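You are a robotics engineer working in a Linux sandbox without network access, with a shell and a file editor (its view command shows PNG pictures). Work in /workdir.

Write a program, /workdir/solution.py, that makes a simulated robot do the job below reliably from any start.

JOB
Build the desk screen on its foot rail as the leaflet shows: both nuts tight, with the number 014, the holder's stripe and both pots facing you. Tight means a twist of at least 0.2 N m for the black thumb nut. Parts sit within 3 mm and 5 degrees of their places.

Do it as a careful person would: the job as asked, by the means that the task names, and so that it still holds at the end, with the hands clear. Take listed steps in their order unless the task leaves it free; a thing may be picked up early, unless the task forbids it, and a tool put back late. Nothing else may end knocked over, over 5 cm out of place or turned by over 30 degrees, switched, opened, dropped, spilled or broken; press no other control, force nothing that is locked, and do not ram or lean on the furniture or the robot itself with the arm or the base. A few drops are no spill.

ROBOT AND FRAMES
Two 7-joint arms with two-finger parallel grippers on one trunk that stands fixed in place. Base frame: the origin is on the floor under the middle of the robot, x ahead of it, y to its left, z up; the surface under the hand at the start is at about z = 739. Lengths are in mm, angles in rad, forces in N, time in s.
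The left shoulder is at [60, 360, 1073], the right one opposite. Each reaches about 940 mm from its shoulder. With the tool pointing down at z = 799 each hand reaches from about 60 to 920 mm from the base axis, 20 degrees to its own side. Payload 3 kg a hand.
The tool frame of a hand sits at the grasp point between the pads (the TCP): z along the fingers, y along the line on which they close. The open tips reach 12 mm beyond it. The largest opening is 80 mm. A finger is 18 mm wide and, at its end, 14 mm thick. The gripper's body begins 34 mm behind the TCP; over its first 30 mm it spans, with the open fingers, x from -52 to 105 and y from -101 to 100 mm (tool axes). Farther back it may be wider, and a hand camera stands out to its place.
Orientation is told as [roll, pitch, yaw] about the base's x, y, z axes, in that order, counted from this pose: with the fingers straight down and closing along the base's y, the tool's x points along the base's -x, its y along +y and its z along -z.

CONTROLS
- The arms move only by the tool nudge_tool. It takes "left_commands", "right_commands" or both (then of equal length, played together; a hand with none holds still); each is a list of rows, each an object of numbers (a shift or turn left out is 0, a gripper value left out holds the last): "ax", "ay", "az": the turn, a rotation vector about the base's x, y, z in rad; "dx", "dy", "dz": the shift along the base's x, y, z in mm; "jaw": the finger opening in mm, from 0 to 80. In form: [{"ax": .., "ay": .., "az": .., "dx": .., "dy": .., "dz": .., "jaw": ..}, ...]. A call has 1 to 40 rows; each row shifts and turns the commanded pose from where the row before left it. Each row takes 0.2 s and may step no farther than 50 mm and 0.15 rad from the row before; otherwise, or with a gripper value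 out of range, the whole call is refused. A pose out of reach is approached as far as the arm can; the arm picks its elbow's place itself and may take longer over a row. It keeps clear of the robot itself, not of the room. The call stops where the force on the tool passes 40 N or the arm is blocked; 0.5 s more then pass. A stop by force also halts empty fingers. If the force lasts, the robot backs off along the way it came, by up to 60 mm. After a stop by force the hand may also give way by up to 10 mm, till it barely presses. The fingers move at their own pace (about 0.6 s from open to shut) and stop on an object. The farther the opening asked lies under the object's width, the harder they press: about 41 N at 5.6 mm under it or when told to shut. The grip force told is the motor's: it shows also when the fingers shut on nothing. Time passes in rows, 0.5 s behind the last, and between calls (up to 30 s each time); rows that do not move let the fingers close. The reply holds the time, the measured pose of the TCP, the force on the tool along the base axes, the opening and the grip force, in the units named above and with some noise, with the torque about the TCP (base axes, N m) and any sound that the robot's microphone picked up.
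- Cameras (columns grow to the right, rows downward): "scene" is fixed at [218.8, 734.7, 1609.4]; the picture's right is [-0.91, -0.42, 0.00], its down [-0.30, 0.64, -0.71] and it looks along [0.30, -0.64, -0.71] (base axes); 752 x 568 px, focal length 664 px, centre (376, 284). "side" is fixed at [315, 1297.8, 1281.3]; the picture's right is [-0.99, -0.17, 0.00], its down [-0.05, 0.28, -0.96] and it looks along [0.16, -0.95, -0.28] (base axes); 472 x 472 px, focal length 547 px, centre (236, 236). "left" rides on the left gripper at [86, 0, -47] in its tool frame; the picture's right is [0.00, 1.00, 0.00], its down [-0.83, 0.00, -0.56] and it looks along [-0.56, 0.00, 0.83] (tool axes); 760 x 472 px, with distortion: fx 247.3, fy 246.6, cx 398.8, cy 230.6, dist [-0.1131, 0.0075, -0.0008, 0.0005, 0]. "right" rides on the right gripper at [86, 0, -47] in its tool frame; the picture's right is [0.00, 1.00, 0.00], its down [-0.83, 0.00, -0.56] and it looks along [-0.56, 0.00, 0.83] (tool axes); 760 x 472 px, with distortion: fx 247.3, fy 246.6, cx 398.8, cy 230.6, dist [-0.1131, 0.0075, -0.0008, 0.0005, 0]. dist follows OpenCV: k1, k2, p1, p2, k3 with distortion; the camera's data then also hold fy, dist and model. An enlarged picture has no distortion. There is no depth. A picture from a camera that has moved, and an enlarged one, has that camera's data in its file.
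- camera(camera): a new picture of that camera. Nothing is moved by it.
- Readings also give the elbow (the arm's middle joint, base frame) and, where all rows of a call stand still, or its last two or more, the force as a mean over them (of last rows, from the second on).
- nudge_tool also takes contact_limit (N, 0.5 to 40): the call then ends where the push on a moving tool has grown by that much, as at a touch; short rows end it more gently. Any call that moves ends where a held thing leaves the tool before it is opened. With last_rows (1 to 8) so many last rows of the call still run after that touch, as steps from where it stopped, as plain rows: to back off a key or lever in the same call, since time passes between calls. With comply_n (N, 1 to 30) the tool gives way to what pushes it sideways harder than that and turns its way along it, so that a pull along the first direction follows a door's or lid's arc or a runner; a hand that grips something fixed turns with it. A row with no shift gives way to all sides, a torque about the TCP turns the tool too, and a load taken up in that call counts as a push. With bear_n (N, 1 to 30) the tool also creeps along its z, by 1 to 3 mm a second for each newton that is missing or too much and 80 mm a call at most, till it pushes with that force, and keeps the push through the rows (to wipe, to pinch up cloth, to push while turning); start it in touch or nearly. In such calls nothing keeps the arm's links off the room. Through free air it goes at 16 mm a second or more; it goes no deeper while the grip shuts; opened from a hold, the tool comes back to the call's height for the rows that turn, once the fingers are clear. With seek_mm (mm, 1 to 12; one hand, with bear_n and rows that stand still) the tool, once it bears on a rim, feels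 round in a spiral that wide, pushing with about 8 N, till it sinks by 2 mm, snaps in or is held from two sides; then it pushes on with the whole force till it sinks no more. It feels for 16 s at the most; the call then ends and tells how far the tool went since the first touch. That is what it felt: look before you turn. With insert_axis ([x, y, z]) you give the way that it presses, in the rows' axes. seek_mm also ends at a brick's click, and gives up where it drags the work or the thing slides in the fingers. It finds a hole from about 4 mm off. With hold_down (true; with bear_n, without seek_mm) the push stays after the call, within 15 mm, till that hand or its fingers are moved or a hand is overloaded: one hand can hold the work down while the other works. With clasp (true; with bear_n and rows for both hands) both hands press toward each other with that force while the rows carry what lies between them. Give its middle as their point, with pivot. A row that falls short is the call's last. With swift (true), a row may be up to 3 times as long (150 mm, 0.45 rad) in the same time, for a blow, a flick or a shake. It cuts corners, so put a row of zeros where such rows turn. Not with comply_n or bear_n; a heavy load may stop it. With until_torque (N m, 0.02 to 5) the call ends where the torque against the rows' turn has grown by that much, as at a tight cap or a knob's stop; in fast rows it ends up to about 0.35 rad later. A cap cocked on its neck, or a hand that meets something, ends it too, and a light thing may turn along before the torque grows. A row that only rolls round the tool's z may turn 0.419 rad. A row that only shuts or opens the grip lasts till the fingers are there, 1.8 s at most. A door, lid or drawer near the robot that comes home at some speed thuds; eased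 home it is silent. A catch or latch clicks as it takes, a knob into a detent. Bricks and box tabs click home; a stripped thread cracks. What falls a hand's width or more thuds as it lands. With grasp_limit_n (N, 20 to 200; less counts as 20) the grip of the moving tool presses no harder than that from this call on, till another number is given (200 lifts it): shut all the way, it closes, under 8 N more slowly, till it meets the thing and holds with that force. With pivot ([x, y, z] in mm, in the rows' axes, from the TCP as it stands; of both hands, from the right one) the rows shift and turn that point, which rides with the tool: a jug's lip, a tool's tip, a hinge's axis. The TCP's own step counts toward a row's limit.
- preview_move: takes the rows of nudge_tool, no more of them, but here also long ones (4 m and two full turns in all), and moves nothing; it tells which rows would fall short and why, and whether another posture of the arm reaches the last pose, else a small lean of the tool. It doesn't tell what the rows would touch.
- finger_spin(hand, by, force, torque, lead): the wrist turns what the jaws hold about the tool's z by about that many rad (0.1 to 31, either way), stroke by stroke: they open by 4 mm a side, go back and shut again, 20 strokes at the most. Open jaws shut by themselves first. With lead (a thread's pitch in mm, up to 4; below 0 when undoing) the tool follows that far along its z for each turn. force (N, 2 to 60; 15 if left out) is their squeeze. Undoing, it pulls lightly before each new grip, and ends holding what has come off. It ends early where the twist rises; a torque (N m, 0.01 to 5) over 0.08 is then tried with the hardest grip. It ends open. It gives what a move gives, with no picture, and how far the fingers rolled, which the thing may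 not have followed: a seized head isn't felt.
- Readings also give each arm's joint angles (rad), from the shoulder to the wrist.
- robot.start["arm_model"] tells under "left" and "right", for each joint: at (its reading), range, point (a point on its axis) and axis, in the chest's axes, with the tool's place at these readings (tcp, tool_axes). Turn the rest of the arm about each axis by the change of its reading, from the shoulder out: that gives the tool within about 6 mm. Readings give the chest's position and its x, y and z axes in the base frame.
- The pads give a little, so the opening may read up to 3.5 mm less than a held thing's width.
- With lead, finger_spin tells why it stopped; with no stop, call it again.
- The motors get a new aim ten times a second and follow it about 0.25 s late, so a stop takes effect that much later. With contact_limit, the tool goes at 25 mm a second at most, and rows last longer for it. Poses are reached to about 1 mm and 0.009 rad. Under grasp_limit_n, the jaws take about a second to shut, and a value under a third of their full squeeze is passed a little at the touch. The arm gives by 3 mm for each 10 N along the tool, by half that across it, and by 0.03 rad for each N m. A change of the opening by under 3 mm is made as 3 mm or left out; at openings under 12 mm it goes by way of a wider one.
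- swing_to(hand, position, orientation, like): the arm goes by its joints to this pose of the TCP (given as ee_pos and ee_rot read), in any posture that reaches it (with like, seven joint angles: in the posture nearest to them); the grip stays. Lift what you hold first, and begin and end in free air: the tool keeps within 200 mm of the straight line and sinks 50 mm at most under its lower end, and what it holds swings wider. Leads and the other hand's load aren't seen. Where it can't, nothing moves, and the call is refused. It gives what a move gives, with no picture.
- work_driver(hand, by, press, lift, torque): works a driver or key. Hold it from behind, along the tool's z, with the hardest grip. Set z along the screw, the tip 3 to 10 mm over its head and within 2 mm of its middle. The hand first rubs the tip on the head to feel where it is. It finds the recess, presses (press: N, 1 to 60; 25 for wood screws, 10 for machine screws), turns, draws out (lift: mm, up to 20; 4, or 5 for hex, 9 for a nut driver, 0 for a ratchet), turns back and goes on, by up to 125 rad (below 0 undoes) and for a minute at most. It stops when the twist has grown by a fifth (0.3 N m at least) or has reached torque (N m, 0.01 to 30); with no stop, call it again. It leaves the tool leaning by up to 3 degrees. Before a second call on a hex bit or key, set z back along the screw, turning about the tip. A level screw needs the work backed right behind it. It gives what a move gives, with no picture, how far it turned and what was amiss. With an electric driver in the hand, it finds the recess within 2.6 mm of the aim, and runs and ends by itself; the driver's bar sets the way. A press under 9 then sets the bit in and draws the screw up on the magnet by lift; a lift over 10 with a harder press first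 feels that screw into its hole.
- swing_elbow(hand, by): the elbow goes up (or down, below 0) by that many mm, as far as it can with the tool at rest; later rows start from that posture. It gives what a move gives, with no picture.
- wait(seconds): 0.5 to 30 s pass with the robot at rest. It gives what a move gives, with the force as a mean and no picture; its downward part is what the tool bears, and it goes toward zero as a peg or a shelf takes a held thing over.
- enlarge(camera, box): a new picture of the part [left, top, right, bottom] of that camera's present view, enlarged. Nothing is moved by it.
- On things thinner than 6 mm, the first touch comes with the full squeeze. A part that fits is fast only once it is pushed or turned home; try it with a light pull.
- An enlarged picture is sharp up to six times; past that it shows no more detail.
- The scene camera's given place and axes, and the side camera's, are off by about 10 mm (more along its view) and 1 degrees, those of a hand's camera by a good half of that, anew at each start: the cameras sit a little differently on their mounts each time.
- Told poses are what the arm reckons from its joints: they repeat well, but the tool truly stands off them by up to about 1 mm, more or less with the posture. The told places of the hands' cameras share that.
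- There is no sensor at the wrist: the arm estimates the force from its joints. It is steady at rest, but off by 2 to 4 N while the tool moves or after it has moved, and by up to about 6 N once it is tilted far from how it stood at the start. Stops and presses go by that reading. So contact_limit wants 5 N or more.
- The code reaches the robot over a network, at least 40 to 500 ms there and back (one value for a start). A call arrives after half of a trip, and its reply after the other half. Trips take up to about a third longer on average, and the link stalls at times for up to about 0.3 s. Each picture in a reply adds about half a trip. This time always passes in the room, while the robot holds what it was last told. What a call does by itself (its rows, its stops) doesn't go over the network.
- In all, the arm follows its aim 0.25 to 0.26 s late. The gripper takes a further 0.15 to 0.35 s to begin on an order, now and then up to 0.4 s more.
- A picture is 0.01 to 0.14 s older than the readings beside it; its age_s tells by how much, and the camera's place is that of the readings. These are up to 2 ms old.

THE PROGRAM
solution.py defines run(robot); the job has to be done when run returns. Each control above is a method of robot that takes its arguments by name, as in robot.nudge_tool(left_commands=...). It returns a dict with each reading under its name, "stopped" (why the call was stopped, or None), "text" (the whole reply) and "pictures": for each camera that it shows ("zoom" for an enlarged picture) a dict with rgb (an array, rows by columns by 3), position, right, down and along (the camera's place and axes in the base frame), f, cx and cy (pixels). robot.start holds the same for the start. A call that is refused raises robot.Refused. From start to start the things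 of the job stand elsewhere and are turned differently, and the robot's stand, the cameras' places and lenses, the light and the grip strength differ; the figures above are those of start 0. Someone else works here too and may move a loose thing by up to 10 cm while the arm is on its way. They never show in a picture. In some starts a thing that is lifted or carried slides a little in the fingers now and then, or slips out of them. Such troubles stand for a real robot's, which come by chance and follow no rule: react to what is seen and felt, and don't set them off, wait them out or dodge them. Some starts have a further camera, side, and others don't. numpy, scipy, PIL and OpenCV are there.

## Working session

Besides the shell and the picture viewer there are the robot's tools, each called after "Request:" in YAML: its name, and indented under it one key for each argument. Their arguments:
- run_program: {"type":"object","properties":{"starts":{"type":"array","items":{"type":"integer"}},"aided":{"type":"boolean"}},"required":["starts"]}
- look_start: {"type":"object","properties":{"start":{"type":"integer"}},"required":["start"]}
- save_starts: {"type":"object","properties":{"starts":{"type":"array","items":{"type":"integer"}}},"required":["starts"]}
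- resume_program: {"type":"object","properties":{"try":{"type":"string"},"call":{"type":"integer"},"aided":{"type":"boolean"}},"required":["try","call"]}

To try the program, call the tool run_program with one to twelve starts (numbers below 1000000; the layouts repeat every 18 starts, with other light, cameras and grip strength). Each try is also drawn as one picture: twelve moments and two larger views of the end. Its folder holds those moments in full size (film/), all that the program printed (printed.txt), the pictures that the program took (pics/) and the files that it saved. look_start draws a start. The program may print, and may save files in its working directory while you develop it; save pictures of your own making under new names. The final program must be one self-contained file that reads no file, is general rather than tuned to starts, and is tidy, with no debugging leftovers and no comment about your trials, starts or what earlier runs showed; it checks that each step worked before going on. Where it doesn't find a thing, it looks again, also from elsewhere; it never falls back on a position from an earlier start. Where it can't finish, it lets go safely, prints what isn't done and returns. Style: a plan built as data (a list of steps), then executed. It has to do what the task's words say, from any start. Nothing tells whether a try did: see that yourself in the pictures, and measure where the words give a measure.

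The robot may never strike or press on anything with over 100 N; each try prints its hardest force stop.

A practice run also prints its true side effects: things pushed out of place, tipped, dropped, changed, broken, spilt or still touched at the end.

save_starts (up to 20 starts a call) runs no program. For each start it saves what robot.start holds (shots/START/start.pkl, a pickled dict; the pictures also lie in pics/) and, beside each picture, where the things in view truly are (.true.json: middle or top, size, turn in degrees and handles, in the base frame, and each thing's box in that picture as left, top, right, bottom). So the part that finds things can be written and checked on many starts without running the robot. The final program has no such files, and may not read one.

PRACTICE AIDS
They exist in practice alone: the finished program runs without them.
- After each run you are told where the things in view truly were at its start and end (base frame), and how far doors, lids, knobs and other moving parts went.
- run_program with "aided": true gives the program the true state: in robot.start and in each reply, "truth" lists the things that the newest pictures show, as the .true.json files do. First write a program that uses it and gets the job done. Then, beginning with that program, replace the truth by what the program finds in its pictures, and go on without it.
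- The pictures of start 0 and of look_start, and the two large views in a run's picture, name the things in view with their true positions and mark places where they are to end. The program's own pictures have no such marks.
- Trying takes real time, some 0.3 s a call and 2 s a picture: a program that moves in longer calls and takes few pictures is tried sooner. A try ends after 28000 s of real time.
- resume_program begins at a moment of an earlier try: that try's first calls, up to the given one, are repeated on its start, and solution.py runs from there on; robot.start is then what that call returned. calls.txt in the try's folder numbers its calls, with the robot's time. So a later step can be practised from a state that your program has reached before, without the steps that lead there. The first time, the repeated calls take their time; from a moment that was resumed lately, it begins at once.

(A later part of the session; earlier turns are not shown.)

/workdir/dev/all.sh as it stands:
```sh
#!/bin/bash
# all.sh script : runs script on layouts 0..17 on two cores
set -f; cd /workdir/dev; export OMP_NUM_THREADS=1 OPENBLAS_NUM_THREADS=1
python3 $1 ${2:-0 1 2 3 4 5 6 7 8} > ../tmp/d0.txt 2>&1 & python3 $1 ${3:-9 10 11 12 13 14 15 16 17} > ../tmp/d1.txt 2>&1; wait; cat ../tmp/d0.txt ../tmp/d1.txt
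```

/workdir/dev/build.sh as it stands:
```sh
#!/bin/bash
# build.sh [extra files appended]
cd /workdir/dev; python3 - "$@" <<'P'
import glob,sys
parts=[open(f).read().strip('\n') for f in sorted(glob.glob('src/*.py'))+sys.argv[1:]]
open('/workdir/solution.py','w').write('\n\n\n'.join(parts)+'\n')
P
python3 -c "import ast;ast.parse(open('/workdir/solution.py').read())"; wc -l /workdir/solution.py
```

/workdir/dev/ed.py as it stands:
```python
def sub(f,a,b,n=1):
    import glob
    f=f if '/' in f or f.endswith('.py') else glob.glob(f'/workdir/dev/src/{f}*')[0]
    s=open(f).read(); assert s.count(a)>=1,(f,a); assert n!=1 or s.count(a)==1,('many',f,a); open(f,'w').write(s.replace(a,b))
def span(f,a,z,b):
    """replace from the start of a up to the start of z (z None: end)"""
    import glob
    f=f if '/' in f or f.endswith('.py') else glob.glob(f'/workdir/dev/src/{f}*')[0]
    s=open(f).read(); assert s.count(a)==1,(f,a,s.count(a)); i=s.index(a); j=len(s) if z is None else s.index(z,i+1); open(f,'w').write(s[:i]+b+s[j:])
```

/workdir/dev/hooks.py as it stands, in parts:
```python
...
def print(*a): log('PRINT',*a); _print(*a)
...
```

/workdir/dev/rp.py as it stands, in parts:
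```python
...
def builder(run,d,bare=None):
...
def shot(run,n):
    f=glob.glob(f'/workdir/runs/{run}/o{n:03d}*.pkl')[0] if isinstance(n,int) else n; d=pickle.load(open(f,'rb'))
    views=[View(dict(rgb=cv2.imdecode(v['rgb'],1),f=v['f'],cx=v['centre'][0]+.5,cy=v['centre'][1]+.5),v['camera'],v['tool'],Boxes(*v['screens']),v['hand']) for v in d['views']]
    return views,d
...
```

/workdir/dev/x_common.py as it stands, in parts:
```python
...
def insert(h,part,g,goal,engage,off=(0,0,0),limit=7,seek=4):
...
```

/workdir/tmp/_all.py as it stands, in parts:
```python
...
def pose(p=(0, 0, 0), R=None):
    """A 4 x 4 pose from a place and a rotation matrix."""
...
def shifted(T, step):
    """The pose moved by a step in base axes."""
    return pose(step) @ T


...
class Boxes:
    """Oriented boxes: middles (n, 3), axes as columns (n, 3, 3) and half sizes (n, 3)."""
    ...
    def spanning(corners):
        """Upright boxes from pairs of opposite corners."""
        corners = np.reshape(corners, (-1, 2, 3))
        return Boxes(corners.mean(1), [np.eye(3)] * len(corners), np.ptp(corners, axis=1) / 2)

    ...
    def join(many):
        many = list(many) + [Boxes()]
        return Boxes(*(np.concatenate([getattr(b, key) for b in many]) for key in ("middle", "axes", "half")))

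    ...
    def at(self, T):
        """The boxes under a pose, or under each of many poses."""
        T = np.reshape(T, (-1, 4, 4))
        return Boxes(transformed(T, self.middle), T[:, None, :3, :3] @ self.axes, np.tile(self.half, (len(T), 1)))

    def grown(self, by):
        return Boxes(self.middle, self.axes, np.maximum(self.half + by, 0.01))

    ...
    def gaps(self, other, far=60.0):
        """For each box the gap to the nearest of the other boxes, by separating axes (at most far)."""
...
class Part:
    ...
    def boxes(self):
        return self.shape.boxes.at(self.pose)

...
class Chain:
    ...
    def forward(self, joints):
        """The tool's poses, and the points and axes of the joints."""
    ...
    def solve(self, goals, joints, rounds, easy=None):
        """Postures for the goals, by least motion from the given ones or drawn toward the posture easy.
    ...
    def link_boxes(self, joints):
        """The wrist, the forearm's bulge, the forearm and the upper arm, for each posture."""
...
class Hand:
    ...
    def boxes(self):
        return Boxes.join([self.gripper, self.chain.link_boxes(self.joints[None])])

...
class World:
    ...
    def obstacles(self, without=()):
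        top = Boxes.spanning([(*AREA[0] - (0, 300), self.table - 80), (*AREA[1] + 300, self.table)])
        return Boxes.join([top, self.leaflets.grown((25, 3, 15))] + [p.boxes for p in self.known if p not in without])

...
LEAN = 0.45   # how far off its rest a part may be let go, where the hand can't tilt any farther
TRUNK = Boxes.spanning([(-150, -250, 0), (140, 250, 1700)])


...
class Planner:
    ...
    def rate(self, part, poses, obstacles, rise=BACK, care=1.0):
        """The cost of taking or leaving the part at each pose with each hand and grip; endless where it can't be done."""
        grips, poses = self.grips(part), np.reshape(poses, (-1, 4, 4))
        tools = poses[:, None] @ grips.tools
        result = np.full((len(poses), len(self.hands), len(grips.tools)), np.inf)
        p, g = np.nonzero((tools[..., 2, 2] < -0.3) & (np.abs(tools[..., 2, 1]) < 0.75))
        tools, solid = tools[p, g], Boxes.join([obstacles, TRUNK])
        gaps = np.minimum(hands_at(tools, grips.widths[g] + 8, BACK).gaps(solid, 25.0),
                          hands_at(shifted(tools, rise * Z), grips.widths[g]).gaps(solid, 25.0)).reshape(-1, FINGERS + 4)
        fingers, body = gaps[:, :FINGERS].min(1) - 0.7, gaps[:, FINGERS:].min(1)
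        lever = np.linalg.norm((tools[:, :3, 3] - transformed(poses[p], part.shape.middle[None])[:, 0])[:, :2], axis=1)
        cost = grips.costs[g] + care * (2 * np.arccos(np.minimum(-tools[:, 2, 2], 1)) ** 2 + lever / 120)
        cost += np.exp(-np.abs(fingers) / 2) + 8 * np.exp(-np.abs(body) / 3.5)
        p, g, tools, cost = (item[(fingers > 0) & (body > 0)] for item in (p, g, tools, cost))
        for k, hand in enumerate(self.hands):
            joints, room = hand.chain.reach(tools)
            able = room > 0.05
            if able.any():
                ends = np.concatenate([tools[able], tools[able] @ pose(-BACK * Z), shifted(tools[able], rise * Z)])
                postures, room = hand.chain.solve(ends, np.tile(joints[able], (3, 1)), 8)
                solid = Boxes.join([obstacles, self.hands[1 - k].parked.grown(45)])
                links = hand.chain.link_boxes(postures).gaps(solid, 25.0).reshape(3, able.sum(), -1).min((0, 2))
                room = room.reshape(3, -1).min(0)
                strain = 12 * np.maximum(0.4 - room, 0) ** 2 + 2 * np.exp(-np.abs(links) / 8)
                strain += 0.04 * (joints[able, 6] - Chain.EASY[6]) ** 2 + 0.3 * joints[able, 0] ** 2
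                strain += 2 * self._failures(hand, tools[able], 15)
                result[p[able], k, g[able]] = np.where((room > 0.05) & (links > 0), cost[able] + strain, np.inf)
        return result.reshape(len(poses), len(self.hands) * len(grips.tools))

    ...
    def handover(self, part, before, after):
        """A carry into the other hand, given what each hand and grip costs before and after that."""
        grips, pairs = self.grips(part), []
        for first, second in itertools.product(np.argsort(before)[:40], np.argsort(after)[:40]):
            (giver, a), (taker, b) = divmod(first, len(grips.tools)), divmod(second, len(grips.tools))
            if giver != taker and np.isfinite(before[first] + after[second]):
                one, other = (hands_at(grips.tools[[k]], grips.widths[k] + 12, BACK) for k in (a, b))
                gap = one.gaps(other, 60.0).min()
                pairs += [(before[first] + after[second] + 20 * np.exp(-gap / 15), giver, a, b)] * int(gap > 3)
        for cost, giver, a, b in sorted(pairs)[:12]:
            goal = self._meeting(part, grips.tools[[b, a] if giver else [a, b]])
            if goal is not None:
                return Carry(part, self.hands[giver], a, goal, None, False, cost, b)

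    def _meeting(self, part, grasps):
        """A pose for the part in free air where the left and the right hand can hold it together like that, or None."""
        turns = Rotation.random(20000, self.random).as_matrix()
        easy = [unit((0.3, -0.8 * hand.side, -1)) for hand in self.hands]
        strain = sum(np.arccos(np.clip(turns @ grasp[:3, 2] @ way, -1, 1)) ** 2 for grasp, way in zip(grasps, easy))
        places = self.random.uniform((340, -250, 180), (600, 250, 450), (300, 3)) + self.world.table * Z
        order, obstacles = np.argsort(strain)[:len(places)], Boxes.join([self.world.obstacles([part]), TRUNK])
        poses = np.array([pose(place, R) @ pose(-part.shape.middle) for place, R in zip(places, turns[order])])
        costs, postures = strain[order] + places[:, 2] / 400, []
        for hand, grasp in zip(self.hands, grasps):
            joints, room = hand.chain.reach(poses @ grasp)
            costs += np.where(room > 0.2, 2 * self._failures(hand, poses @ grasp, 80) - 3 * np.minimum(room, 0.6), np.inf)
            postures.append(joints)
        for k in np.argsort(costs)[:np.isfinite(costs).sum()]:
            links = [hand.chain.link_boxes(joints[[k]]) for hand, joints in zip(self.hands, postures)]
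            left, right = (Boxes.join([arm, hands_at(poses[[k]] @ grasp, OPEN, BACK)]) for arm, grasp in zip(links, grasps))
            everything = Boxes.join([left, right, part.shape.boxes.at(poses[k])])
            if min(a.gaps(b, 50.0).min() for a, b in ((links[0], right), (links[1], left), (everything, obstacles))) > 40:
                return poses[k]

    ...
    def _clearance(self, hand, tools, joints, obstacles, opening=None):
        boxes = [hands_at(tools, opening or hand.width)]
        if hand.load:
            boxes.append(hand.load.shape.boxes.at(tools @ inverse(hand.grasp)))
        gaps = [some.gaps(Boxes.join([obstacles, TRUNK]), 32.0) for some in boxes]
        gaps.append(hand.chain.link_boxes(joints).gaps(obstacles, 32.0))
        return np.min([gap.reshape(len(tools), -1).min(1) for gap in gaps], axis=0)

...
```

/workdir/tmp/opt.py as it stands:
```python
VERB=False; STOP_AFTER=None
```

```bash
cd /workdir/dev; cat > ../tmp/e.py <<'E'
import sys; sys.path.insert(0,'/workdir/dev')
from ed import *
sub('60','''np.argsort(strain)[:len(places)], Boxes.join([self.world.obstacles([part]), TRUNK])''','''np.argsort(strain)[:len(places)], self.world.obstacles([part])''')
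sub('60','''            everything = Boxes.join([left, right, part.shape.boxes.at(poses[k])])
            if min(a.gaps(b, 50.0).min() for a, b in ((links[0], right), (links[1], left), (everything, obstacles))) > 40:
''','''            load = part.shape.boxes.at(poses[k])
            pairs = (links[0], right), (links[1], left), (Boxes.join([left, right, load]), obstacles), (load, TRUNK)
            if min(a.gaps(b, 50.0).min() for a, b in pairs) > 40:
''')
sub('60','20 * np.exp(-gap / 15)','12 * np.exp(-gap / 12)')
E
python3 ../tmp/e.py;  ./build.sh hooks.py ../tmp/opt.py; time ./all.sh scen.py "0 12 pocket_rail" "20 27 top_rail nut" | cut -c1-360
```

```text
2584 /workdir/solution.py
ok   0 L15 pocket rail at [483. 188.] rel [-106. -110.] up [ 0. -1.  0.] gap 15 | hops 1 drags 0 troubles 0  6s
ok   1 L8 pocket rail at [640.  -1.] rel [ 68. -46.] up [ 0. -1.  0.] gap 8 | hops 1 drags 1 troubles 0  8s
ok   2 L15 pocket rail at [491. 167.] rel [ -84. -103.] up [0. 1. 0.] gap 19 | hops 1 drags 0 troubles 0  6s
ok   3 L14 pocket rail at [509.  45.] rel [ 23. -90.] up [ 0. -1.  0.] gap 29 | hops 2 drags 1 troubles 0  11s
ok   4 L13 pocket rail at [518.  38.] rel [ 86. -48.] up [ 0. -1.  0.] gap 3 | hops 1 drags 1 troubles 0  8s
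ok   5 L12 pocket rail at [560.  94.] rel [ -66. -104.] up [ 0. -1.  0.] gap 39 | hops 2 drags 0 troubles 0  7s
ok   6 L8 pocket rail at [629.  24.] rel [ 44. -59.] up [ 0.  0. -1.] gap 14 | hops 1 drags 1 troubles 0  6s
ok   7 L17 pocket rail at [538. -55.] rel [  52. -106.] up [ 0.  0. -1.] gap 21 | hops 1 drags 0 troubles 0  5s
ok   8 L12 pocket rail at [569.  -1.] rel [ 29. -94.] up [ 0.  0. -1.] gap 21 | hops 1 drags 0 troubles 0  5s
ok   9 L7 pocket rail at [483. 109.] rel [-99. -78.] up [ 0. -1.  0.] gap 36 | hops 1 drags 0 troubles 0  5s
ok   10 L13 pocket rail at [453. 106.] rel [  11. -104.] up [0. 1. 0.] gap 1 | hops 1 drags 0 troubles 0  5s
ok   11 L2 pocket rail at [587.  -1.] rel [ 33. -37.] up [0. 1. 0.] gap 2 | hops 1 drags 1 troubles 0  6s
ok   20 L16 top rail at [610.  76.] rel [ 14. -77.] up [0. 1. 0.] gap 9 | hops 1 drags 0 troubles 0  5s
ok   21 L5 nut at [458. -56.] rel [ 193. -142.] up [ 0.  0. -1.] gap 60 | hops 1 drags 0 troubles 0  18s
ok   22 L13 nut at [ 454. -286.] rel [ 401. -147.] up [0. 0. 1.] gap 59 | hops 0 drags 0 troubles 0  5s
ok   23 L0 nut at [ 424. -623.] rel [528. -34.] up [0. 0. 1.] gap 60 | hops 0 drags 0 troubles 0  4s
ok   24 L6 top rail at [379. -58.] rel [  74. -171.] up [0. 1. 0.] gap 37 | hops 2 drags 0 troubles 0  12s
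ok   25 L9 top rail at [467. 238.] rel [ -83. -146.] up [0. 1. 0.] gap 41 | hops 1 drags 0 troubles 0  5s
ok   26 L15 nut at [ 463. -244.] rel [ 323. -167.] up [ 0.  0. -1.] gap 42 | hops 1 drags 0 troubles 0  16s
real	1m19.190s
user	2m23.014s
sys	0m0.912s
```

```bash
cd /workdir; f(){ grep -v "bring\|swing\|search\|MOVE" runs/030_start$1/log.txt | grep -B$3 -A$4 "$2" | sed 's/  */ /g; s/stop nudge_tool //; s/the force on the tool changed by as much as was asked/touch/' | cut -c1-170; echo; }; f 38 "fell short" 3 2; f 39 "missed the tile" 5 4; f 39 "left arm stopped" 4 4; grep -h "NOWAY" runs/030*/log.txt | wc -l;  grep -h "ERR" runs/030*/log.txt | grep -v search | sed 's/  */ /g; s/\[[^]]*\]//g' | cut -c1-120 | head -24
```

```text
[1488 c619] sight off 57.0 err(1.1 -0.1 0.0|0 0) shifts o048
[1513 c620] right stopped in row 19 (right hand): touch; the F [ 0.1 -1.5 -0.1] M [250. 160. 240.] w 14.9 
[1515 c622] right None F [1.7 0.2 1.1] M [100. 230. 320.] w 38.8 right hand out of reach, approached as far as the arm can: row 3 (row 3: the arm would meet the robot's b
[1515 c622] PRINT holder: the right arm stopped: fell short
[1560 c655] survey o049 size 0.922 table 739.4 [True, True] cup:47[ 529 -503] cay:52[ 626 -399] hor:44[453 -8] ti4:37[334 203] ti0:32[352 146] ti1:32[369 93] pod:43[ 790 
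[1584 c663] study holder merit 0.62 [ 0. 0.2 -0.2 -8.8 -0. -0. ] low 0.0 err(1.0 -0.4 -0.9|0 -0) o050

[ 435 c210] picked w 13.0 F [-0.7 2. -3.9] o012
[ 450 c216] right stopped in row 8 (right hand): touch; the F [-1. 1.8 0.1] M [ 0. -130. 100.] w 13.0 
[ 472 c227] study tile 1 merit 0.40 ev 19 5 6 [ 0. 13. 9.9 3077.4 -0. 0. ] low -0.0 ERR(198.7 -125.6 -19.5|0 90) o013
[ 472 c227] CARRY tile 1: tile 1 from [623. 43. 748.] left w6.0 tilt 23>68 at [-4. 0. 44.] cost 15.2 to [575. -57.] up [0. 0. 1.]
[ 511 c242] picked w 28.8 F [ 2.3 -1.8 2. ] o014
[ 511 c242] PRINT lower panel: the fingers have missed the tile 1
[ 559 c272] survey o015 size 1.076 table 734.7 [True, True] tol:39[492 148] pol:49[ 771 -393] nut:59[ 614 -331] nut:51[ 641 -132] cup:42[ 610 -217] cay:44[ 498 -163] pal:
[ 601 c280] study holder merit 0.59 [-0.2 -0.7 0.4 -7.3 4.8 3.2] low 2.0 ERR(-0.3 0.5 1.6|0 3) o016
[ 601 c280] CARRY holder: holder from [634. 6. 752.] right w27.5 tilt 23>68 at [61. -2. 10.] cost 24.7 to [ 789. -202.] up [1. 0. 0.]
[ 641 c296] picked w 29.0 F [-1.9 2. -2. ] o017

[2706 c1250] study caddy merit 0.52 [ 0.4 0. -1.5 0. 0.9 0. ] low -0.0 err(-0.3 -0.8 -1.4|-0 -0) o089
[2706 c1250] CARRY caddy: caddy from [496. 351. 767.] left w60.2 tilt 56>34 at [ 0. -11. 33.] cost 7.4 SEAT
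[2724 c1257] left stopped in row 7 (left hand): touch; the c F [ 0.9 -2. -2.2] M [-20. 150. 90.] w 80.1 
[2724 c1257] picked w 80.1 F [ 0.9 -2. -2.2] o090
[2724 c1257] PRINT caddy: the left arm stopped: stopped in row 7 (left hand): touch; the commanded pose now lies on the row's line, as far along as the tool got
[2764 c1283] survey o091 size 1.076 table 734.7 [True, True] cup:42[ 532 -324] cay:42[503 303] pod:37[865 -43] tid:50[413 233] hot:32[455 8]
[2784 c1291] study caddy merit 0.63 [ 0.5 -0.5 0. 0. -0. -11.5] low 0.0 err(0.3 -0.9 -0.9|-0 0) o092
[2784 c1291] CARRY caddy: caddy from [504. 303. 755.] right w60.2 tilt 23>23 at [ 0. -11. 33.] cost 7.4 SEAT
[2817 c1305] picked w 60.5 F [-0.8 1.4 -2.3] o093

0
 confirm holder merit 0.83  low 254.2 ERR(-1.6 0.4 -0.2|-0 5) o056
 sight off 0.8 ERR(-2.2 -2.8 0.3|-0 -0) shifts    o072
 confirm cup merit 0.66  low 63.3 ERR(-2.4 0.9 -0.6|1 -3) o096
 study post merit 0.54  low 12.2 ERR(-0.3 -0.2 -1.3|3 0) o005
 study holder merit 0.65  low 2.8 ERR(-0.5 0.5 2.1|-0 4) o048
 sight off 1.2 ERR(-1.0 0.8 0.5|0 -3) shifts    o053
 confirm holder merit 0.75  low 243.8 ERR(-1.0 0.2 -0.3|-0 5) o055
 study tile 1 merit 0.76 ev 37 10  low 4.1 ERR(0.5 0.1 -0.6|4 0) o062
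 confirm holder merit 0.76  low 221.9 ERR(-0.4 -0.3 -0.1|0 5) o054
 confirm holder merit 0.84  low 222.1 ERR(-0.7 -0.4 0.1|0 3) o087
 study tile 1 merit 0.40 ev 19 5 6  low -0.0 ERR(198.7 -125.6 -19.5|0 90) o013
 study holder merit 0.59  low 2.0 ERR(-0.3 0.5 1.6|0 3) o016
 sight off 3.4 ERR(-2.8 -0.1 -0.6|0 0) shifts       o046
 confirm holder merit 0.79  low 259.0 ERR(-1.9 -0.7 -0.5|-0 3) o054
 confirm tile 4 merit 0.83  low 274.5 ERR(-2.8 0.8 -0.8|-0 1) o075
 confirm holder merit 0.79  low 255.4 ERR(-0.4 -0.1 0.9|-0 3) o053
 study tile 1 merit 0.69 ev 36 7  low -0.0 ERR(-0.0 -0.4 0.2|180 0) o061
 sight off 2.3 ERR(1.3 -0.2 -0.0|179 -179) shifts o063
 confirm holder merit 0.83  low 235.4 ERR(-0.3 0.2 0.9|0 3) o093
 confirm tile 0 merit 0.58  low 249.9 ERR(-1.3 0.8 0.7|1 3) o094
 confirm tile 0 merit 0.51 ev 34 23 24  low 237.6 ERR(-2.4 -0.6 -0.1|-1 3) o050
 confirm holder merit 0.80  low 223.9 ERR(-1.6 -0.1 -0.4|0 3) o073
 sight off 3.2 ERR(-3.2 -1.1 -0.4|0 -1) shifts       o041
 confirm holder merit 0.78  low 245.0 ERR(-2.4 0.8 0.4|0 3) o052
```

```bash
cd /workdir/dev; cat > ../tmp/e.py <<'E'
import sys; sys.path.insert(0,'/workdir/dev')
from ed import *
sub('60','''TRUNK = Boxes.spanning([(-150, -250, 0), (140, 250, 1700)])
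''','''TRUNK = Boxes.spanning([(-150, -250, 0), (140, 250, 1700)])  # what the grippers and their loads keep out of
CHEST = Boxes.spanning([(-150, -130, 0), (170, 130, 1250)])  # what the arms' links keep out of
''')
sub('60','solid = Boxes.join([obstacles, self.hands[1 - k].parked.grown(45)])','solid = Boxes.join([obstacles, CHEST, self.hands[1 - k].parked.grown(45)])')
E
python3 ../tmp/e.py; echo "VERB=False; STOP_AFTER=8; DROP={'pocket rail':.9,'nut':.7,'top rail':.4,'post':.4}" > ../tmp/opt.py; ./build.sh hooks.py ../tmp/opt.py; grep -h "CARRY holder" ../runs/030_start38/log.txt | cut -c1-160; cat > ../tmp/t.py <<'E'
import sys; sys.path.insert(0,'/workdir/dev')
from rp import *
views,d=shot('030_start38',48)
b=builder('030_start38',d['after']); hand=b.hands[1]
for back in (0,20,45):
    T=shifted(hand.aim,-45*Z)@pose(-back*Z); q,room=hand.chain.solve(T[None],hand.joints[None],10); print(T[:3,3].round(),T[:3,2].round(2),q,hand.chain.link_boxes(q).gaps(CHEST,200.),hand.chain.forward(q)[1][0,3:].round().tolist())
E
python3 ../tmp/t.py
```

```text
2585 /workdir/solution.py
[ 330 c193] CARRY holder: holder from [550.  72. 751.] right w14.7 tilt 0>0 at [-0.  5.  7.] cost 25.8 to [ 427. -287.] up [0. 1. 0.]
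[1441 c592] CARRY holder: holder from [ 434. -286.  750.] right w14.7 tilt 23>68 at [-53.   7.   7.] cost 19.4 to [453. -15.] up [-1.  0.  0.]
[1584 c663] CARRY holder: holder from [453.  -8. 800.] left w21.9 tilt 67>23 at [-21.   0.  17.] cost 8.8 SEAT
[446.  -8. 852.] [ 0.92 -0.03 -0.39] [[-0.81 -1.38  2.    2.57  0.17 -0.2   1.58]] [  -8.23 -136.25 -139.57 -156.04] [[-103.0, -78.0, 1098.0], [253.0, -89.0, 933.0], [253.0, -89.0, 933.0], [354.0, -5.0, 891.0]]
[428.  -7. 859.] [ 0.92 -0.03 -0.39] [[-0.74 -1.36  1.99  2.61  0.18 -0.17  1.58]] [ -26.66 -130.53 -127.51 -145.87] [[-122.0, -91.0, 1106.0], [234.0, -89.0, 941.0], [234.0, -89.0, 941.0], [336.0, -4.0, 898.0]]
[405.  -6. 869.] [ 0.92 -0.03 -0.39] [[-0.65 -1.33  1.97  2.66  0.19 -0.12  1.58]] [ -49.71 -122.06 -125.31 -118.06] [[-144.0, -109.0, 1116.0], [211.0, -88.0, 950.0], [211.0, -88.0, 950.0], [313.0, -3.0, 908.0]]
```

```bash
cd /workdir/dev; cat > ../tmp/e.py <<'E'
import sys; sys.path.insert(0,'/workdir/dev')
from ed import *
sub('60','(170, 130, 1250)','(100, 130, 1100)')
sub('60','gaps.append(hand.chain.link_boxes(joints).gaps(obstacles, 32.0))','gaps.append(hand.chain.link_boxes(joints).gaps(Boxes.join([obstacles, CHEST.grown(-30)]), 32.0))')
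E
python3 ../tmp/e.py; ./build.sh hooks.py ../tmp/opt.py; cat ../runs/0[23]*/log.txt | grep -o "out of reach, approached.*" | sed 's/[0-9]\+/N/g' | cut -c1-150 | sort | uniq -c;  time ./all.sh fake.py "0 2 3 5" "8 10 16 17" 2>&1 | cut -c1-110 | grep "FAIL\|LAYOUT\|:\|views\|short\|cpu" | tr '\n' ' '
```

```text
2585 /workdir/solution.py
      1 out of reach, approached as far as the arm can: row N (row N: the arm is stretched; short by N.N mm and N.N rad)
      1 out of reach, approached as far as the arm can: row N (row N: the arm would meet the robot's body; short by N.N mm and N.N rad)
LAYOUT 0   cpu 76 sim 1678 swings 332 LAYOUT 2   cpu 64 sim 1572 swings 323 LAYOUT 3   cpu 61 sim 1584 swings 321 LAYOUT 5   cpu 53 sim 1595 swings 324 LAYOUT 8   cpu 51 sim 1479 swings 300 LAYOUT 10   cpu 75 sim 1520 swings 301 LAYOUT 16   cpu 63 sim 1522 swings 306 LAYOUT 17   cpu 59 sim 1454 swings 292 
real	4m14.295s
user	8m14.481s
sys	0m2.955s
```

Request:
run_program:
  starts: [51,52,53,54,55,56]
  aided: true

```text
start 51: the program ran to its end; ended at 2322 s after 1108 calls; force stops 0; side effects: none; picture: runs/031_start51/film.png
truly, at the start (base frame, mm): grooved post middle [684.0, -271.0, 868.0], turned -3.0 degrees; grooved post middle [722.0, -364.0, 868.0], turned 87.0 degrees; cloth panel middle [522.0, 513.0, 797.0], turned 19.0 degrees; cloth panel middle [545.0, 444.0, 797.0], turned 19.0 degrees; pocket rail middle [483.0, 109.0, 755.0], turned -85.0 degrees; green pen cup middle [531.0, -190.0, 779.0], turned -49.0 degrees; orange clip caddy middle [714.0, -143.0, 759.0], turned -168.0 degrees; top rail middle [434.0, 37.0, 747.0], turned -85.0 degrees; blue number holder middle [366.0, -146.0, 756.0], turned -111.0 degrees; figure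 zero tile middle [363.0, 163.0, 771.0], turned -80.0 degrees; figure one tile middle [374.0, 102.0, 771.0], turned -80.0 degrees; figure four tile middle [352.0, 230.0, 771.0], turned -80.0 degrees; black thumb nut middle [440.0, -261.0, 748.0], turned 78.0 degrees; black thumb nut middle [551.0, -68.0, 748.0], turned 25.0 degrees; post board middle [633.0, -314.0, 755.0], turned -82.0 degrees; panel stand middle [533.0, 478.0, 756.0], turned -71.0 degrees
truly, at the end (base frame, mm): grooved post middle [583.0, 305.0, 885.0], turned 92.0 degrees; grooved post middle [619.0, -120.0, 885.0], turned 92.0 degrees; cloth panel middle [601.0, 93.0, 936.0], turned -85.0 degrees; cloth panel middle [601.0, 92.0, 806.0], turned -85.0 degrees; pocket rail middle [596.0, 92.0, 871.0], turned -85.0 degrees; green pen cup middle [531.0, -190.0, 779.0], turned -49.0 degrees; orange clip caddy middle [452.0, -468.0, 759.0], turned -2.0 degrees; top rail middle [601.0, 92.0, 993.0], turned -85.0 degrees; blue number holder middle [532.0, -375.0, 754.0], turned -75.0 degrees; figure zero tile middle [363.0, 163.0, 771.0], turned -80.0 degrees; figure one tile middle [374.0, 102.0, 771.0], turned -80.0 degrees; figure four tile middle [352.0, 230.0, 771.0], turned -80.0 degrees; black thumb nut middle [583.0, 305.0, 1009.0], turned 107.0 degrees; black thumb nut middle [619.0, -120.0, 1009.0], turned 23.0 degrees
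left post: the post has slipped out of the fingers
lower panel: the pocket rail has slipped out of the fingers
top rail: the top rail has slipped out of the fingers
left nut: the nut has slipped out of the fingers
Not done: holder, tile 0, tile 1, tile 4, caddy, cup

start 52: the program ran to its end; ended at 2243 s after 1127 calls; force stops 0; side effects: screen post1 was dropped, not set down; screen top was dropped, not set down; screen bar was dropped, not set down; picture: runs/031_start52/film.png
truly, at the start (base frame, mm): grooved post middle [914.0, -351.0, 755.0], turned -45.0 degrees; grooved post middle [646.0, -374.0, 854.0], turned -9.0 degrees; cloth panel middle [477.0, 503.0, 791.0], turned 13.0 degrees; cloth panel middle [491.0, 440.0, 791.0], turned 13.0 degrees; pocket rail middle [595.0, 193.0, 754.0], turned -69.0 degrees; green pen cup middle [548.0, -264.0, 774.0], turned 61.0 degrees; orange clip caddy middle [680.0, -278.0, 757.0], turned -100.0 degrees; top rail middle [511.0, 49.0, 746.0], turned -76.0 degrees; blue number holder middle [476.0, -106.0, 757.0], turned -71.0 degrees; figure zero tile middle [423.0, 106.0, 768.0], turned -66.0 degrees; figure one tile middle [446.0, 55.0, 768.0], turned -66.0 degrees; figure four tile middle [399.0, 161.0, 768.0], turned -66.0 degrees; black thumb nut middle [846.0, 37.0, 747.0], turned -163.0 degrees; black thumb nut middle [826.0, -382.0, 747.0], turned -74.0 degrees; holder rest middle [476.0, -106.0, 747.0], turned -71.0 degrees; panel stand middle [484.0, 471.0, 755.0], turned -77.0 degrees
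truly, at the end (base frame, mm): grooved post middle [634.0, 292.0, 869.0], turned -77.0 degrees; grooved post middle [733.0, -74.0, 869.0], turned -75.0 degrees; cloth panel middle [683.0, 109.0, 914.0], turned -75.0 degrees; cloth panel middle [683.0, 109.0, 799.0], turned -75.0 degrees; pocket rail middle [678.0, 107.0, 856.0], turned -75.0 degrees; green pen cup middle [548.0, -264.0, 774.0], turned 61.0 degrees; orange clip caddy middle [680.0, -278.0, 757.0], turned -100.0 degrees; top rail middle [684.0, 110.0, 965.0], turned -75.0 degrees; blue number holder middle [476.0, -107.0, 757.0], turned -71.0 degrees; figure zero tile middle [423.0, 106.0, 768.0], turned -66.0 degrees; figure one tile middle [446.0, 55.0, 768.0], turned -66.0 degrees; figure four tile middle [399.0, 161.0, 768.0], turned -66.0 degrees; black thumb nut middle [727.0, 106.0, 747.0], turned -142.0 degrees; black thumb nut middle [634.0, 292.0, 979.0], turned -141.0 degrees
left post: the post has slipped out of the fingers
lower panel: the pocket rail has slipped out of the fingers
lower panel: the nut has slipped out of the fingers
top rail: the top rail has slipped out of the fingers
right nut: there is no way to move the nut
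right nut: there is no way to move the nut
right nut: there is no way to move the nut
right nut: there is no way to move the nut
right nut: there is no way to move the nut
right nut: there is no way to move the nut
right nut: there is no way to move the nut
right nut: there is no way to move the nut
right nut: there is no way to move the nut
Not done: right nut, holder, tile 0, tile 1, tile 4, caddy, cup

start 53: the program ran to its end; ended at 1957 s after 1135 calls; force stops 0; side effects: screen top on the floor; picture: runs/031_start53/film.png
truly, at the start (base frame, mm): grooved post middle [706.0, -221.0, 859.0], turned -57.0 degrees; grooved post middle [388.0, -232.0, 859.0], turned -20.0 degrees; cloth panel middle [722.0, 354.0, 794.0], turned -26.0 degrees; cloth panel middle [693.0, 295.0, 794.0], turned -26.0 degrees; pocket rail middle [569.0, 62.0, 756.0], turned -111.0 degrees; green pen cup middle [505.0, -432.0, 777.0], turned -62.0 degrees; orange clip caddy middle [387.0, -334.0, 760.0], turned -81.0 degrees; top rail middle [471.0, 8.0, 748.0], turned -106.0 degrees; blue number holder middle [395.0, -4.0, 759.0], turned -110.0 degrees; figure zero tile middle [449.0, 178.0, 770.0], turned -103.0 degrees; figure one tile middle [436.0, 122.0, 770.0], turned -103.0 degrees; figure four tile middle [462.0, 237.0, 770.0], turned -103.0 degrees; black thumb nut middle [443.0, -254.0, 749.0], turned 134.0 degrees; black thumb nut middle [594.0, -152.0, 749.0], turned 111.0 degrees; post board middle [610.0, -390.0, 756.0], turned -104.0 degrees; tile stand middle [449.0, 178.0, 749.0], turned -103.0 degrees
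truly, at the end (base frame, mm): grooved post middle [701.0, 158.0, 874.0], turned -104.0 degrees; grooved post middle [607.0, -217.0, 874.0], turned 76.0 degrees; cloth panel middle [654.0, -30.0, 802.0], turned -104.0 degrees; cloth panel middle [654.0, -29.0, 920.0], turned -104.0 degrees; pocket rail middle [649.0, -27.0, 861.0], turned -104.0 degrees; green pen cup middle [505.0, -432.0, 777.0], turned -62.0 degrees; orange clip caddy middle [387.0, -334.0, 760.0], turned -81.0 degrees; top rail middle [356.0, 208.0, 31.0], turned -125.0 degrees; blue number holder middle [402.0, -8.0, 759.0], turned -119.0 degrees; figure zero tile middle [449.0, 178.0, 770.0], turned -103.0 degrees; figure one tile middle [436.0, 122.0, 770.0], turned -103.0 degrees; figure four tile middle [462.0, 237.0, 770.0], turned -103.0 degrees; black thumb nut middle [443.0, -254.0, 749.0], turned 134.0 degrees; black thumb nut middle [681.0, -484.0, 749.0], turned -146.0 degrees
left post: the post has slipped out of the fingers
right post: the nut has slipped out of the fingers
lower panel: the pocket rail has slipped out of the fingers
lower panel: the fingers have missed the pocket rail
top rail: the top rail has slipped out of the fingers
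top rail: no top rail is in sight
top rail: no top rail is in sight
top rail: no top rail is in sight
top rail: no top rail is in sight
top rail: no top rail is in sight
top rail: no top rail is in sight
top rail: no top rail is in sight
top rail: no top rail is in sight
Not done: top rail, left nut, right nut, holder, tile 0, tile 1, tile 4, caddy, cup

start 54: the program ran to its end; ended at 1611 s after 741 calls; force stops 0; side effects: none; picture: runs/031_start54/film.png
truly, at the start (base frame, mm): grooved post middle [614.0, -480.0, 871.0], turned 180.0 degrees; grooved post middle [644.0, -410.0, 871.0], turned 63.0 degrees; cloth panel middle [607.0, 304.0, 798.0], turned 0.0 degrees; cloth panel middle [607.0, 229.0, 798.0], turned 0.0 degrees; pocket rail middle [448.0, -55.0, 755.0], turned -101.0 degrees; green pen cup middle [424.0, -415.0, 779.0], turned 70.0 degrees; orange clip caddy middle [717.0, -234.0, 759.0], turned -57.0 degrees; top rail middle [394.0, -66.0, 747.0], turned -101.0 degrees; blue number holder middle [487.0, -142.0, 752.0], turned -76.0 degrees; figure zero tile middle [349.0, 71.0, 771.0], turned -104.0 degrees; figure one tile middle [334.0, 9.0, 771.0], turned -104.0 degrees; figure four tile middle [366.0, 138.0, 771.0], turned -104.0 degrees; black thumb nut middle [456.0, -264.0, 748.0], turned -9.0 degrees; black thumb nut middle [606.0, -591.0, 748.0], turned 126.0 degrees; tile stand middle [349.0, 71.0, 747.0], turned -104.0 degrees; post board middle [534.0, -477.0, 755.0], turned -102.0 degrees
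truly, at the end (base frame, mm): grooved post middle [612.0, 97.0, 888.0], turned -105.0 degrees; grooved post middle [520.0, -328.0, 888.0], turned 77.0 degrees; cloth panel middle [566.0, -115.0, 807.0], turned -102.0 degrees; cloth panel middle [566.0, -115.0, 939.0], turned -102.0 degrees; pocket rail middle [560.0, -114.0, 873.0], turned -102.0 degrees; green pen cup middle [424.0, -415.0, 779.0], turned 70.0 degrees; orange clip caddy middle [787.0, -516.0, 759.0], turned -30.0 degrees; top rail middle [567.0, -115.0, 998.0], turned -102.0 degrees; blue number holder middle [521.0, 470.0, 752.0], turned 168.0 degrees; figure zero tile middle [349.0, 71.0, 771.0], turned -104.0 degrees; figure one tile middle [334.0, 9.0, 771.0], turned -104.0 degrees; figure four tile middle [366.0, 138.0, 771.0], turned -104.0 degrees; black thumb nut middle [521.0, -329.0, 1014.0], turned 83.0 degrees; black thumb nut middle [613.0, 98.0, 1014.0], turned 115.0 degrees
pocket rail: the nut has slipped out of the fingers
pocket rail: the pocket rail has slipped out of the fingers
right nut: the fingers have missed the nut
Not done: holder, tile 0, tile 1, tile 4, caddy, cup

start 55: the program ran to its end; ended at 1559 s after 618 calls; force stops 0; side effects: none; picture: runs/031_start55/film.png
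truly, at the start (base frame, mm): grooved post middle [591.0, -45.0, 868.0], turned -119.0 degrees; grooved post middle [750.0, -389.0, 881.0], turned 3.0 degrees; cloth panel middle [687.0, 422.0, 799.0], turned 3.0 degrees; cloth panel middle [690.0, 351.0, 799.0], turned 3.0 degrees; pocket rail middle [540.0, 20.0, 758.0], turned -100.0 degrees; green pen cup middle [354.0, -418.0, 781.0], turned -63.0 degrees; orange clip caddy middle [522.0, -466.0, 762.0], turned 128.0 degrees; top rail middle [491.0, 59.0, 750.0], turned -96.0 degrees; blue number holder middle [598.0, 58.0, 756.0], turned -94.0 degrees; figure zero tile middle [431.0, 194.0, 773.0], turned -104.0 degrees; figure one tile middle [417.0, 135.0, 773.0], turned -104.0 degrees; figure four tile middle [447.0, 258.0, 773.0], turned -104.0 degrees; black thumb nut middle [483.0, -224.0, 751.0], turned 74.0 degrees; black thumb nut middle [360.0, -253.0, 751.0], turned 64.0 degrees; post board middle [721.0, -391.0, 758.0], turned -78.0 degrees; tile stand middle [431.0, 194.0, 750.0], turned -104.0 degrees
truly, at the end (base frame, mm): grooved post middle [693.0, 205.0, 885.0], turned -102.0 degrees; grooved post middle [624.0, -205.0, 885.0], turned 78.0 degrees; cloth panel middle [658.0, 0.0, 807.0], turned -99.0 degrees; cloth panel middle [659.0, 0.0, 934.0], turned -99.0 degrees; pocket rail middle [653.0, 1.0, 871.0], turned -99.0 degrees; green pen cup middle [354.0, -418.0, 781.0], turned -63.0 degrees; orange clip caddy middle [522.0, -466.0, 762.0], turned 128.0 degrees; top rail middle [658.0, 1.0, 990.0], turned -99.0 degrees; blue number holder middle [419.0, 37.0, 810.0], turned -97.0 degrees; figure zero tile middle [431.0, 194.0, 773.0], turned -104.0 degrees; figure one tile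 middle [417.0, 135.0, 773.0], turned -104.0 degrees; figure four tile middle [447.0, 258.0, 773.0], turned -104.0 degrees; black thumb nut middle [693.0, 205.0, 1005.0], turned -72.0 degrees; black thumb nut middle [624.0, -205.0, 1005.0], turned -65.0 degrees
pocket rail: the pocket rail has slipped out of the fingers
Not done: holder, tile 0, tile 1, tile 4, caddy, cup

start 56: the program ran to its end; ended at 1049 s after 427 calls; force stops 0; side effects: screen post0 on the floor; holder rest was pushed out of place; picture: runs/031_start56/film.png
truly, at the start (base frame, mm): grooved post middle [568.0, -117.0, 854.0], turned -146.0 degrees; grooved post middle [614.0, -224.0, 751.0], turned -66.0 degrees; cloth panel middle [513.0, 416.0, 791.0], turned 28.0 degrees; cloth panel middle [544.0, 359.0, 791.0], turned 28.0 degrees; pocket rail middle [498.0, 16.0, 753.0], turned -80.0 degrees; green pen cup middle [708.0, -36.0, 774.0], turned 167.0 degrees; orange clip caddy middle [622.0, -397.0, 757.0], turned 65.0 degrees; top rail middle [442.0, 24.0, 746.0], turned -81.0 degrees; blue number holder middle [555.0, 72.0, 751.0], turned -96.0 degrees; figure zero tile middle [351.0, 146.0, 767.0], turned -72.0 degrees; figure one tile middle [368.0, 93.0, 767.0], turned -72.0 degrees; figure four tile middle [333.0, 203.0, 767.0], turned -72.0 degrees; black thumb nut middle [499.0, -259.0, 747.0], turned -103.0 degrees; black thumb nut middle [507.0, -366.0, 747.0], turned -88.0 degrees; panel stand middle [528.0, 387.0, 754.0], turned -62.0 degrees; post board middle [789.0, -184.0, 753.0], turned -57.0 degrees
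truly, at the end (base frame, mm): grooved post middle [441.0, -206.0, 11.0], turned -104.0 degrees; grooved post middle [582.0, 224.0, 869.0], turned 100.0 degrees; cloth panel middle [513.0, 416.0, 791.0], turned 28.0 degrees; cloth panel middle [544.0, 359.0, 791.0], turned 28.0 degrees; pocket rail middle [498.0, 16.0, 753.0], turned -80.0 degrees; green pen cup middle [708.0, -36.0, 774.0], turned 167.0 degrees; orange clip caddy middle [622.0, -397.0, 757.0], turned 65.0 degrees; top rail middle [442.0, 24.0, 746.0], turned -81.0 degrees; blue number holder middle [555.0, 72.0, 751.0], turned -96.0 degrees; figure zero tile middle [351.0, 146.0, 767.0], turned -72.0 degrees; figure one tile middle [368.0, 93.0, 767.0], turned -72.0 degrees; figure four tile middle [333.0, 203.0, 767.0], turned -72.0 degrees; black thumb nut middle [499.0, -259.0, 747.0], turned -103.0 degrees; black thumb nut middle [507.0, -366.0, 747.0], turned -88.0 degrees
left post: the post has slipped out of the fingers
CRASH -a).round())
                                                                                     ^^^^^^^^^^^
  File "solution.py", line 389, in middle
    return apply(self.pose, self.shape.middle)
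  File "solution.py", line 45, in apply
    return np.asarray(points, float) @ T[:3, :3].T + T[:3, 3]
                                       ~^^^^^^^^
TypeError: 'NoneType' object is not subscriptable
```

```bash
cd /workdir; c(){ sed 's/  */ /g; s/\[ /[/g; s/stop nudge_tool //; s/stopped in row//; s/(\(left\|right\) hand): the force on the tool changed by as much as was asked; the/touch/' | cut -c1-${1:-150}; }; for s in 51 52 53 54 55; do grep -v "bring\|swing\|search\|MOVE" runs/031_start$s/log.txt | grep -A5 HANDOVER | grep "HANDOVER\|took\|PRINT\|sight\|stop" | c 135; done | head -40; echo; grep "CARRY\|DRAG\|PRINT\|TESTDROP\|study\|thud" runs/031_start56/log.txt | c 160 | head -30
```

```text
[1551 c841] CARRY left nut: nut from [516. 532. 746.] left w28.0 tilt 0>66 at [0. 0. 2.] cost 18.0 HANDOVER at [470. -212. 1056.] to [2
[1581 c849] took w 28.1 F [-1.2 -1.7 2.2] o055
[1607 c866] sight off 1.3 err(-0.7 0.9 -0.3|0 -1) shifts o056
[1622 c876] took w 27.7 F [0.9 -4.8 0. ] o057
[1651 c889] right  8 touch F [-0.2 0.1 1.1] M [-80. -170. 100.] w 27.7 
[826 c467] CARRY pocket rail: pocket rail from [723. -367. 745.] right w27.7 tilt 0>45 at [138. -9. 14.] cost 6.4 HANDOVER at [528. 49.
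[842 c476] took w 27.3 F [-0.5 0.7 0.7] o030
[863 c490] sight off 1.4 err(-0.3 0.4 -0.4|-0 -0) shifts o031
[880 c500] took w 11.2 F [1.7 1.3 1.3] o032
[910 c523] sight off 1.9 err(0.6 -0.2 0.2|-0 1) shifts [-0.5 -0.7 -0.4] [-0.2 0.2 -0.7] [-1.2 -0.4 0.6] o033
[1121 c649] CARRY top rail: top rail from [516. 72. 769.] right w12.9 tilt 19>48 at [149. 6. 6.] cost 5.7 HANDOVER at [571. -159. 1067.
[1146 c663] took w 12.9 F [-0.4 0. 0.7] o043
[1166 c678] sight off 2.5 err(0.3 -0.9 -0.2|-0 0) shifts o044
[1180 c687] took w 23.4 F [2.4 1.4 0.2] o045
[1214 c711] sight off 2.0 err(0.2 0.4 -0.4|-0 0) shifts [-0.8 -0.5 -0.5] [1.5 1. -0.8] [-0.8 0.1 0.5] o046
[1169 c588] CARRY right nut: nut from [397. -302. 752.] right w28.6 tilt 28>76 at [-1. 2. 2.] cost 25.5 HANDOVER at [444. 113. 1081.] t
[1204 c601] took w 16.8 F [-1.7 -1. 2.7] o043
[1204 c601] PRINT right nut: the fingers have missed the nut
[630 c299] CARRY pocket rail: pocket rail from [572. 55. 748.] left w30.3 tilt 0>41 at [-152. -8. 15.] cost 6.1 HANDOVER at [471. -29. 
[651 c308] took w 30.3 F [1.4 2. 3.3] o020
[678 c323] sight off 1.7 err(-0.0 -0.7 -0.5|0 -0) shifts o021
[696 c332] took w 12.2 F [-2.7 -0.2 1.5] o022
[739 c356] sight off 1.3 err(-0.3 0.2 -0.2|0 0) shifts [0. 0.1 -0.2] [0.2 -0.4 -0.3] [-0.3 -0.9 -0.1] o023

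[86 c36] study post merit 0.58 [0.6 -0.5 0. 0. -0. 4. ] low -0.0 err(-0.2 0.7 -0.2|0 0) o001
[86 c36] CARRY left post: post from [568. -116. 842.] left w22.1 tilt 0>0 at [0. 0. 200.] cost 3.5 SEAT
[118 c50] TESTDROP post [502. -73. 1027.]
[124 c53] left None F [-2. -1. -0.5] M [-120. -290. -200.] w 0.0 heard: thud
[124 c53] PRINT left post: the post has slipped out of the fingers
[279 c116] study post merit 0.51 [0.6 0. -1. -0. 0.8 0. ] low 0.0 err(1.0 0.4 -0.4|0 -0) o005
[279 c116] CARRY left post: post from [626. -219. 751.] right w29.5 tilt 22>67 at [0. 7. 181.] cost 13.8 SEAT
[378 c166] study post merit 0.28 [-4.8 11.2 4.6 483.2 -3046.3 -10.9] low 7.0 ERR(352.7 -887.2 -107.2|-90 90) o009
[378 c166] DRAG post [937. -675. 762.]
[552 c234] study post merit 0.29 [-6.8 0. -32.1 -0. -3075.5 0. ] low 0.0 ERR(346.4 -850.9 -118.4|-89 90) o012
[552 c234] DRAG post [931. -639. 751.]
[732 c302] study post merit 0.26 [4.5 -10.6 19.8 -36.2 -8. -1407.5] low 4.3 ERR(344.3 -915.5 -110.1|89 89) o015
[732 c302] DRAG post [924. -680. 759.]
[854 c348] study post merit 0.29 [-7.2 0. -28.5 -0. 55.8 -0. ] low 0.0 ERR(351.4 -877.4 -118.4|-90 90) o017
[854 c348] DRAG post [931. -642. 751.]
 a=part.middle; log('DRAG',part.kind,a.round()); old(s,part); log(' dragged by',(part.middle-a).round())
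```

```bash
cd /workdir; grep "CARRY\|DRAG\|PRINT\|TESTDROP" runs/031_start52/log.txt | sed 's/  */ /g; s/\[ /[/g' | cut -c1-130 | sed -n 5,24p; cat runs/02[89]*/log.txt runs/03*/log.txt | grep " study \| confirm " | grep " err(" | sed 's/.* \(study\|confirm\) //; s/ merit /:/' | cut -d' ' -f1-2 | sed 's/ \(ev\|\[.*\)$//' | python3 -c "
import sys,collections,numpy as np
d=collections.defaultdict(list)
for l in sys.stdin:
    k,v=l.strip().split(':'); d[k].append(float(v))
for k,v in d.items(): print(k,len(v),sorted(v)[:6],np.median(v))"; grep MOVE runs/031_start52/log.txt | sed 's/  */ /g' | cut -d' ' -f2-6 | sed -n 7,16p | tr '\n' ';'
```

```text
[211 c114] CARRY left post: post from [671. -473. 754.] right w22.2 tilt 23>68 at [3. 0. 181.] cost 10.2 SEAT
[289 c162] CARRY right post: post from [605. -402. 750.] right w29.5 tilt 22>68 at [0. 7. 103.] cost 16.8 to [582. -437.] up [0. 0
[359 c207] CARRY right post: post from [582. -436. 842.] right w22.2 tilt 0>0 at [0. 0. 201.] cost 3.3 SEAT
[450 c265] CARRY pocket rail: pocket rail from [600. 195. 753.] right w11.1 tilt 0>0 at [0. 0. 21.] cost 7.8 to [766. -344.] up [0
[478 c280] TESTDROP pocket rail [578. 151. 884.]
[482 c283] PRINT lower panel: the pocket rail has slipped out of the fingers
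[558 c321] CARRY pocket rail: pocket rail from [583. 155. 745.] right w27.7 tilt 0>0 at [-0. -9. 14.] cost 46.7 to [717. -357.] up
[623 c355] CARRY right nut: nut from [847. 38. 748.] left w24.9 tilt 23>23 at [1. 1. 18.] cost 13.8 to [488. 304.] up [0. 0. 1.]
[659 c371] TESTDROP nut [829. 49. 901.]
[664 c374] PRINT lower panel: the nut has slipped out of the fingers
[737 c412] CARRY lower panel: panel from [491. 439. 791.] left w11.2 tilt 0>0 at [0. 0. 74.] cost 3.5 SEAT
[826 c467] CARRY pocket rail: pocket rail from [723. -367. 745.] right w27.7 tilt 0>45 at [138. -9. 14.] cost 6.4 HANDOVER at [528
[883 c502] CARRY pocket rail: pocket rail from [530. 48. 1067.] left w11.1 tilt 51>0 at [0. 0. 21.] cost 3.2 SEAT
[949 c546] CARRY upper panel: panel from [477. 502. 791.] left w11.2 tilt 0>0 at [0. 0. 74.] cost 3.3 SEAT
[1029 c597] CARRY top rail: top rail from [511. 49. 746.] left w24.2 tilt 0>0 at [42. 0. 15.] cost 5.4 SEAT
[1044 c606] TESTDROP top rail [524. 22. 910.]
[1049 c609] PRINT top rail: the top rail has slipped out of the fingers
[1121 c649] CARRY top rail: top rail from [516. 72. 769.] right w12.9 tilt 19>48 at [149. 6. 6.] cost 5.7 HANDOVER at [571. -159. 
[1183 c689] CARRY top rail: top rail from [570. -160. 1066.] left w24.2 tilt 42>0 at [0. 0. 15.] cost 3.4 SEAT
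[1257 c738] CARRY left nut: nut from [826. -382. 749.] right w24.9 tilt 3>0 at [-0. -0. 15.] cost 10.5 to [538. -83.] up [0. 0. 1.
post 84 [0.31, 0.39, 0.4, 0.45, 0.46, 0.47] 0.61
holder 75 [0.35, 0.45, 0.46, 0.5, 0.5, 0.5] 0.63
panel 65 [0.4, 0.48, 0.5, 0.54, 0.54, 0.55] 0.65
pocket rail 89 [0.36, 0.39, 0.4, 0.4, 0.41, 0.41] 0.51
top rail 37 [0.41, 0.43, 0.46, 0.47, 0.47, 0.48] 0.57
nut 97 [0.39, 0.39, 0.4, 0.41, 0.42, 0.44] 0.61
tile 0 74 [0.37, 0.4, 0.45, 0.45, 0.46, 0.47] 0.66
tile 1 81 [0.45, 0.46, 0.53, 0.56, 0.56, 0.56] 0.78
caddy 81 [0.12, 0.31, 0.34, 0.35, 0.37, 0.37] 0.6
cup 75 [0.32, 0.39, 0.42, 0.44, 0.46, 0.47] 0.57
tile 4 81 [0.41, 0.43, 0.44, 0.47, 0.49, 0.49] 0.73
519 c313] MOVE lower panel;604 c344] MOVE lower panel;701 c404] MOVE lower panel;804 c453] MOVE pocket rail;883 c502] MOVE pocket rail;935 c537] MOVE upper panel;c589] MOVE top rail real;c639] MOVE top rail real;c689] MOVE top rail real;c725] MOVE left nut real;
```

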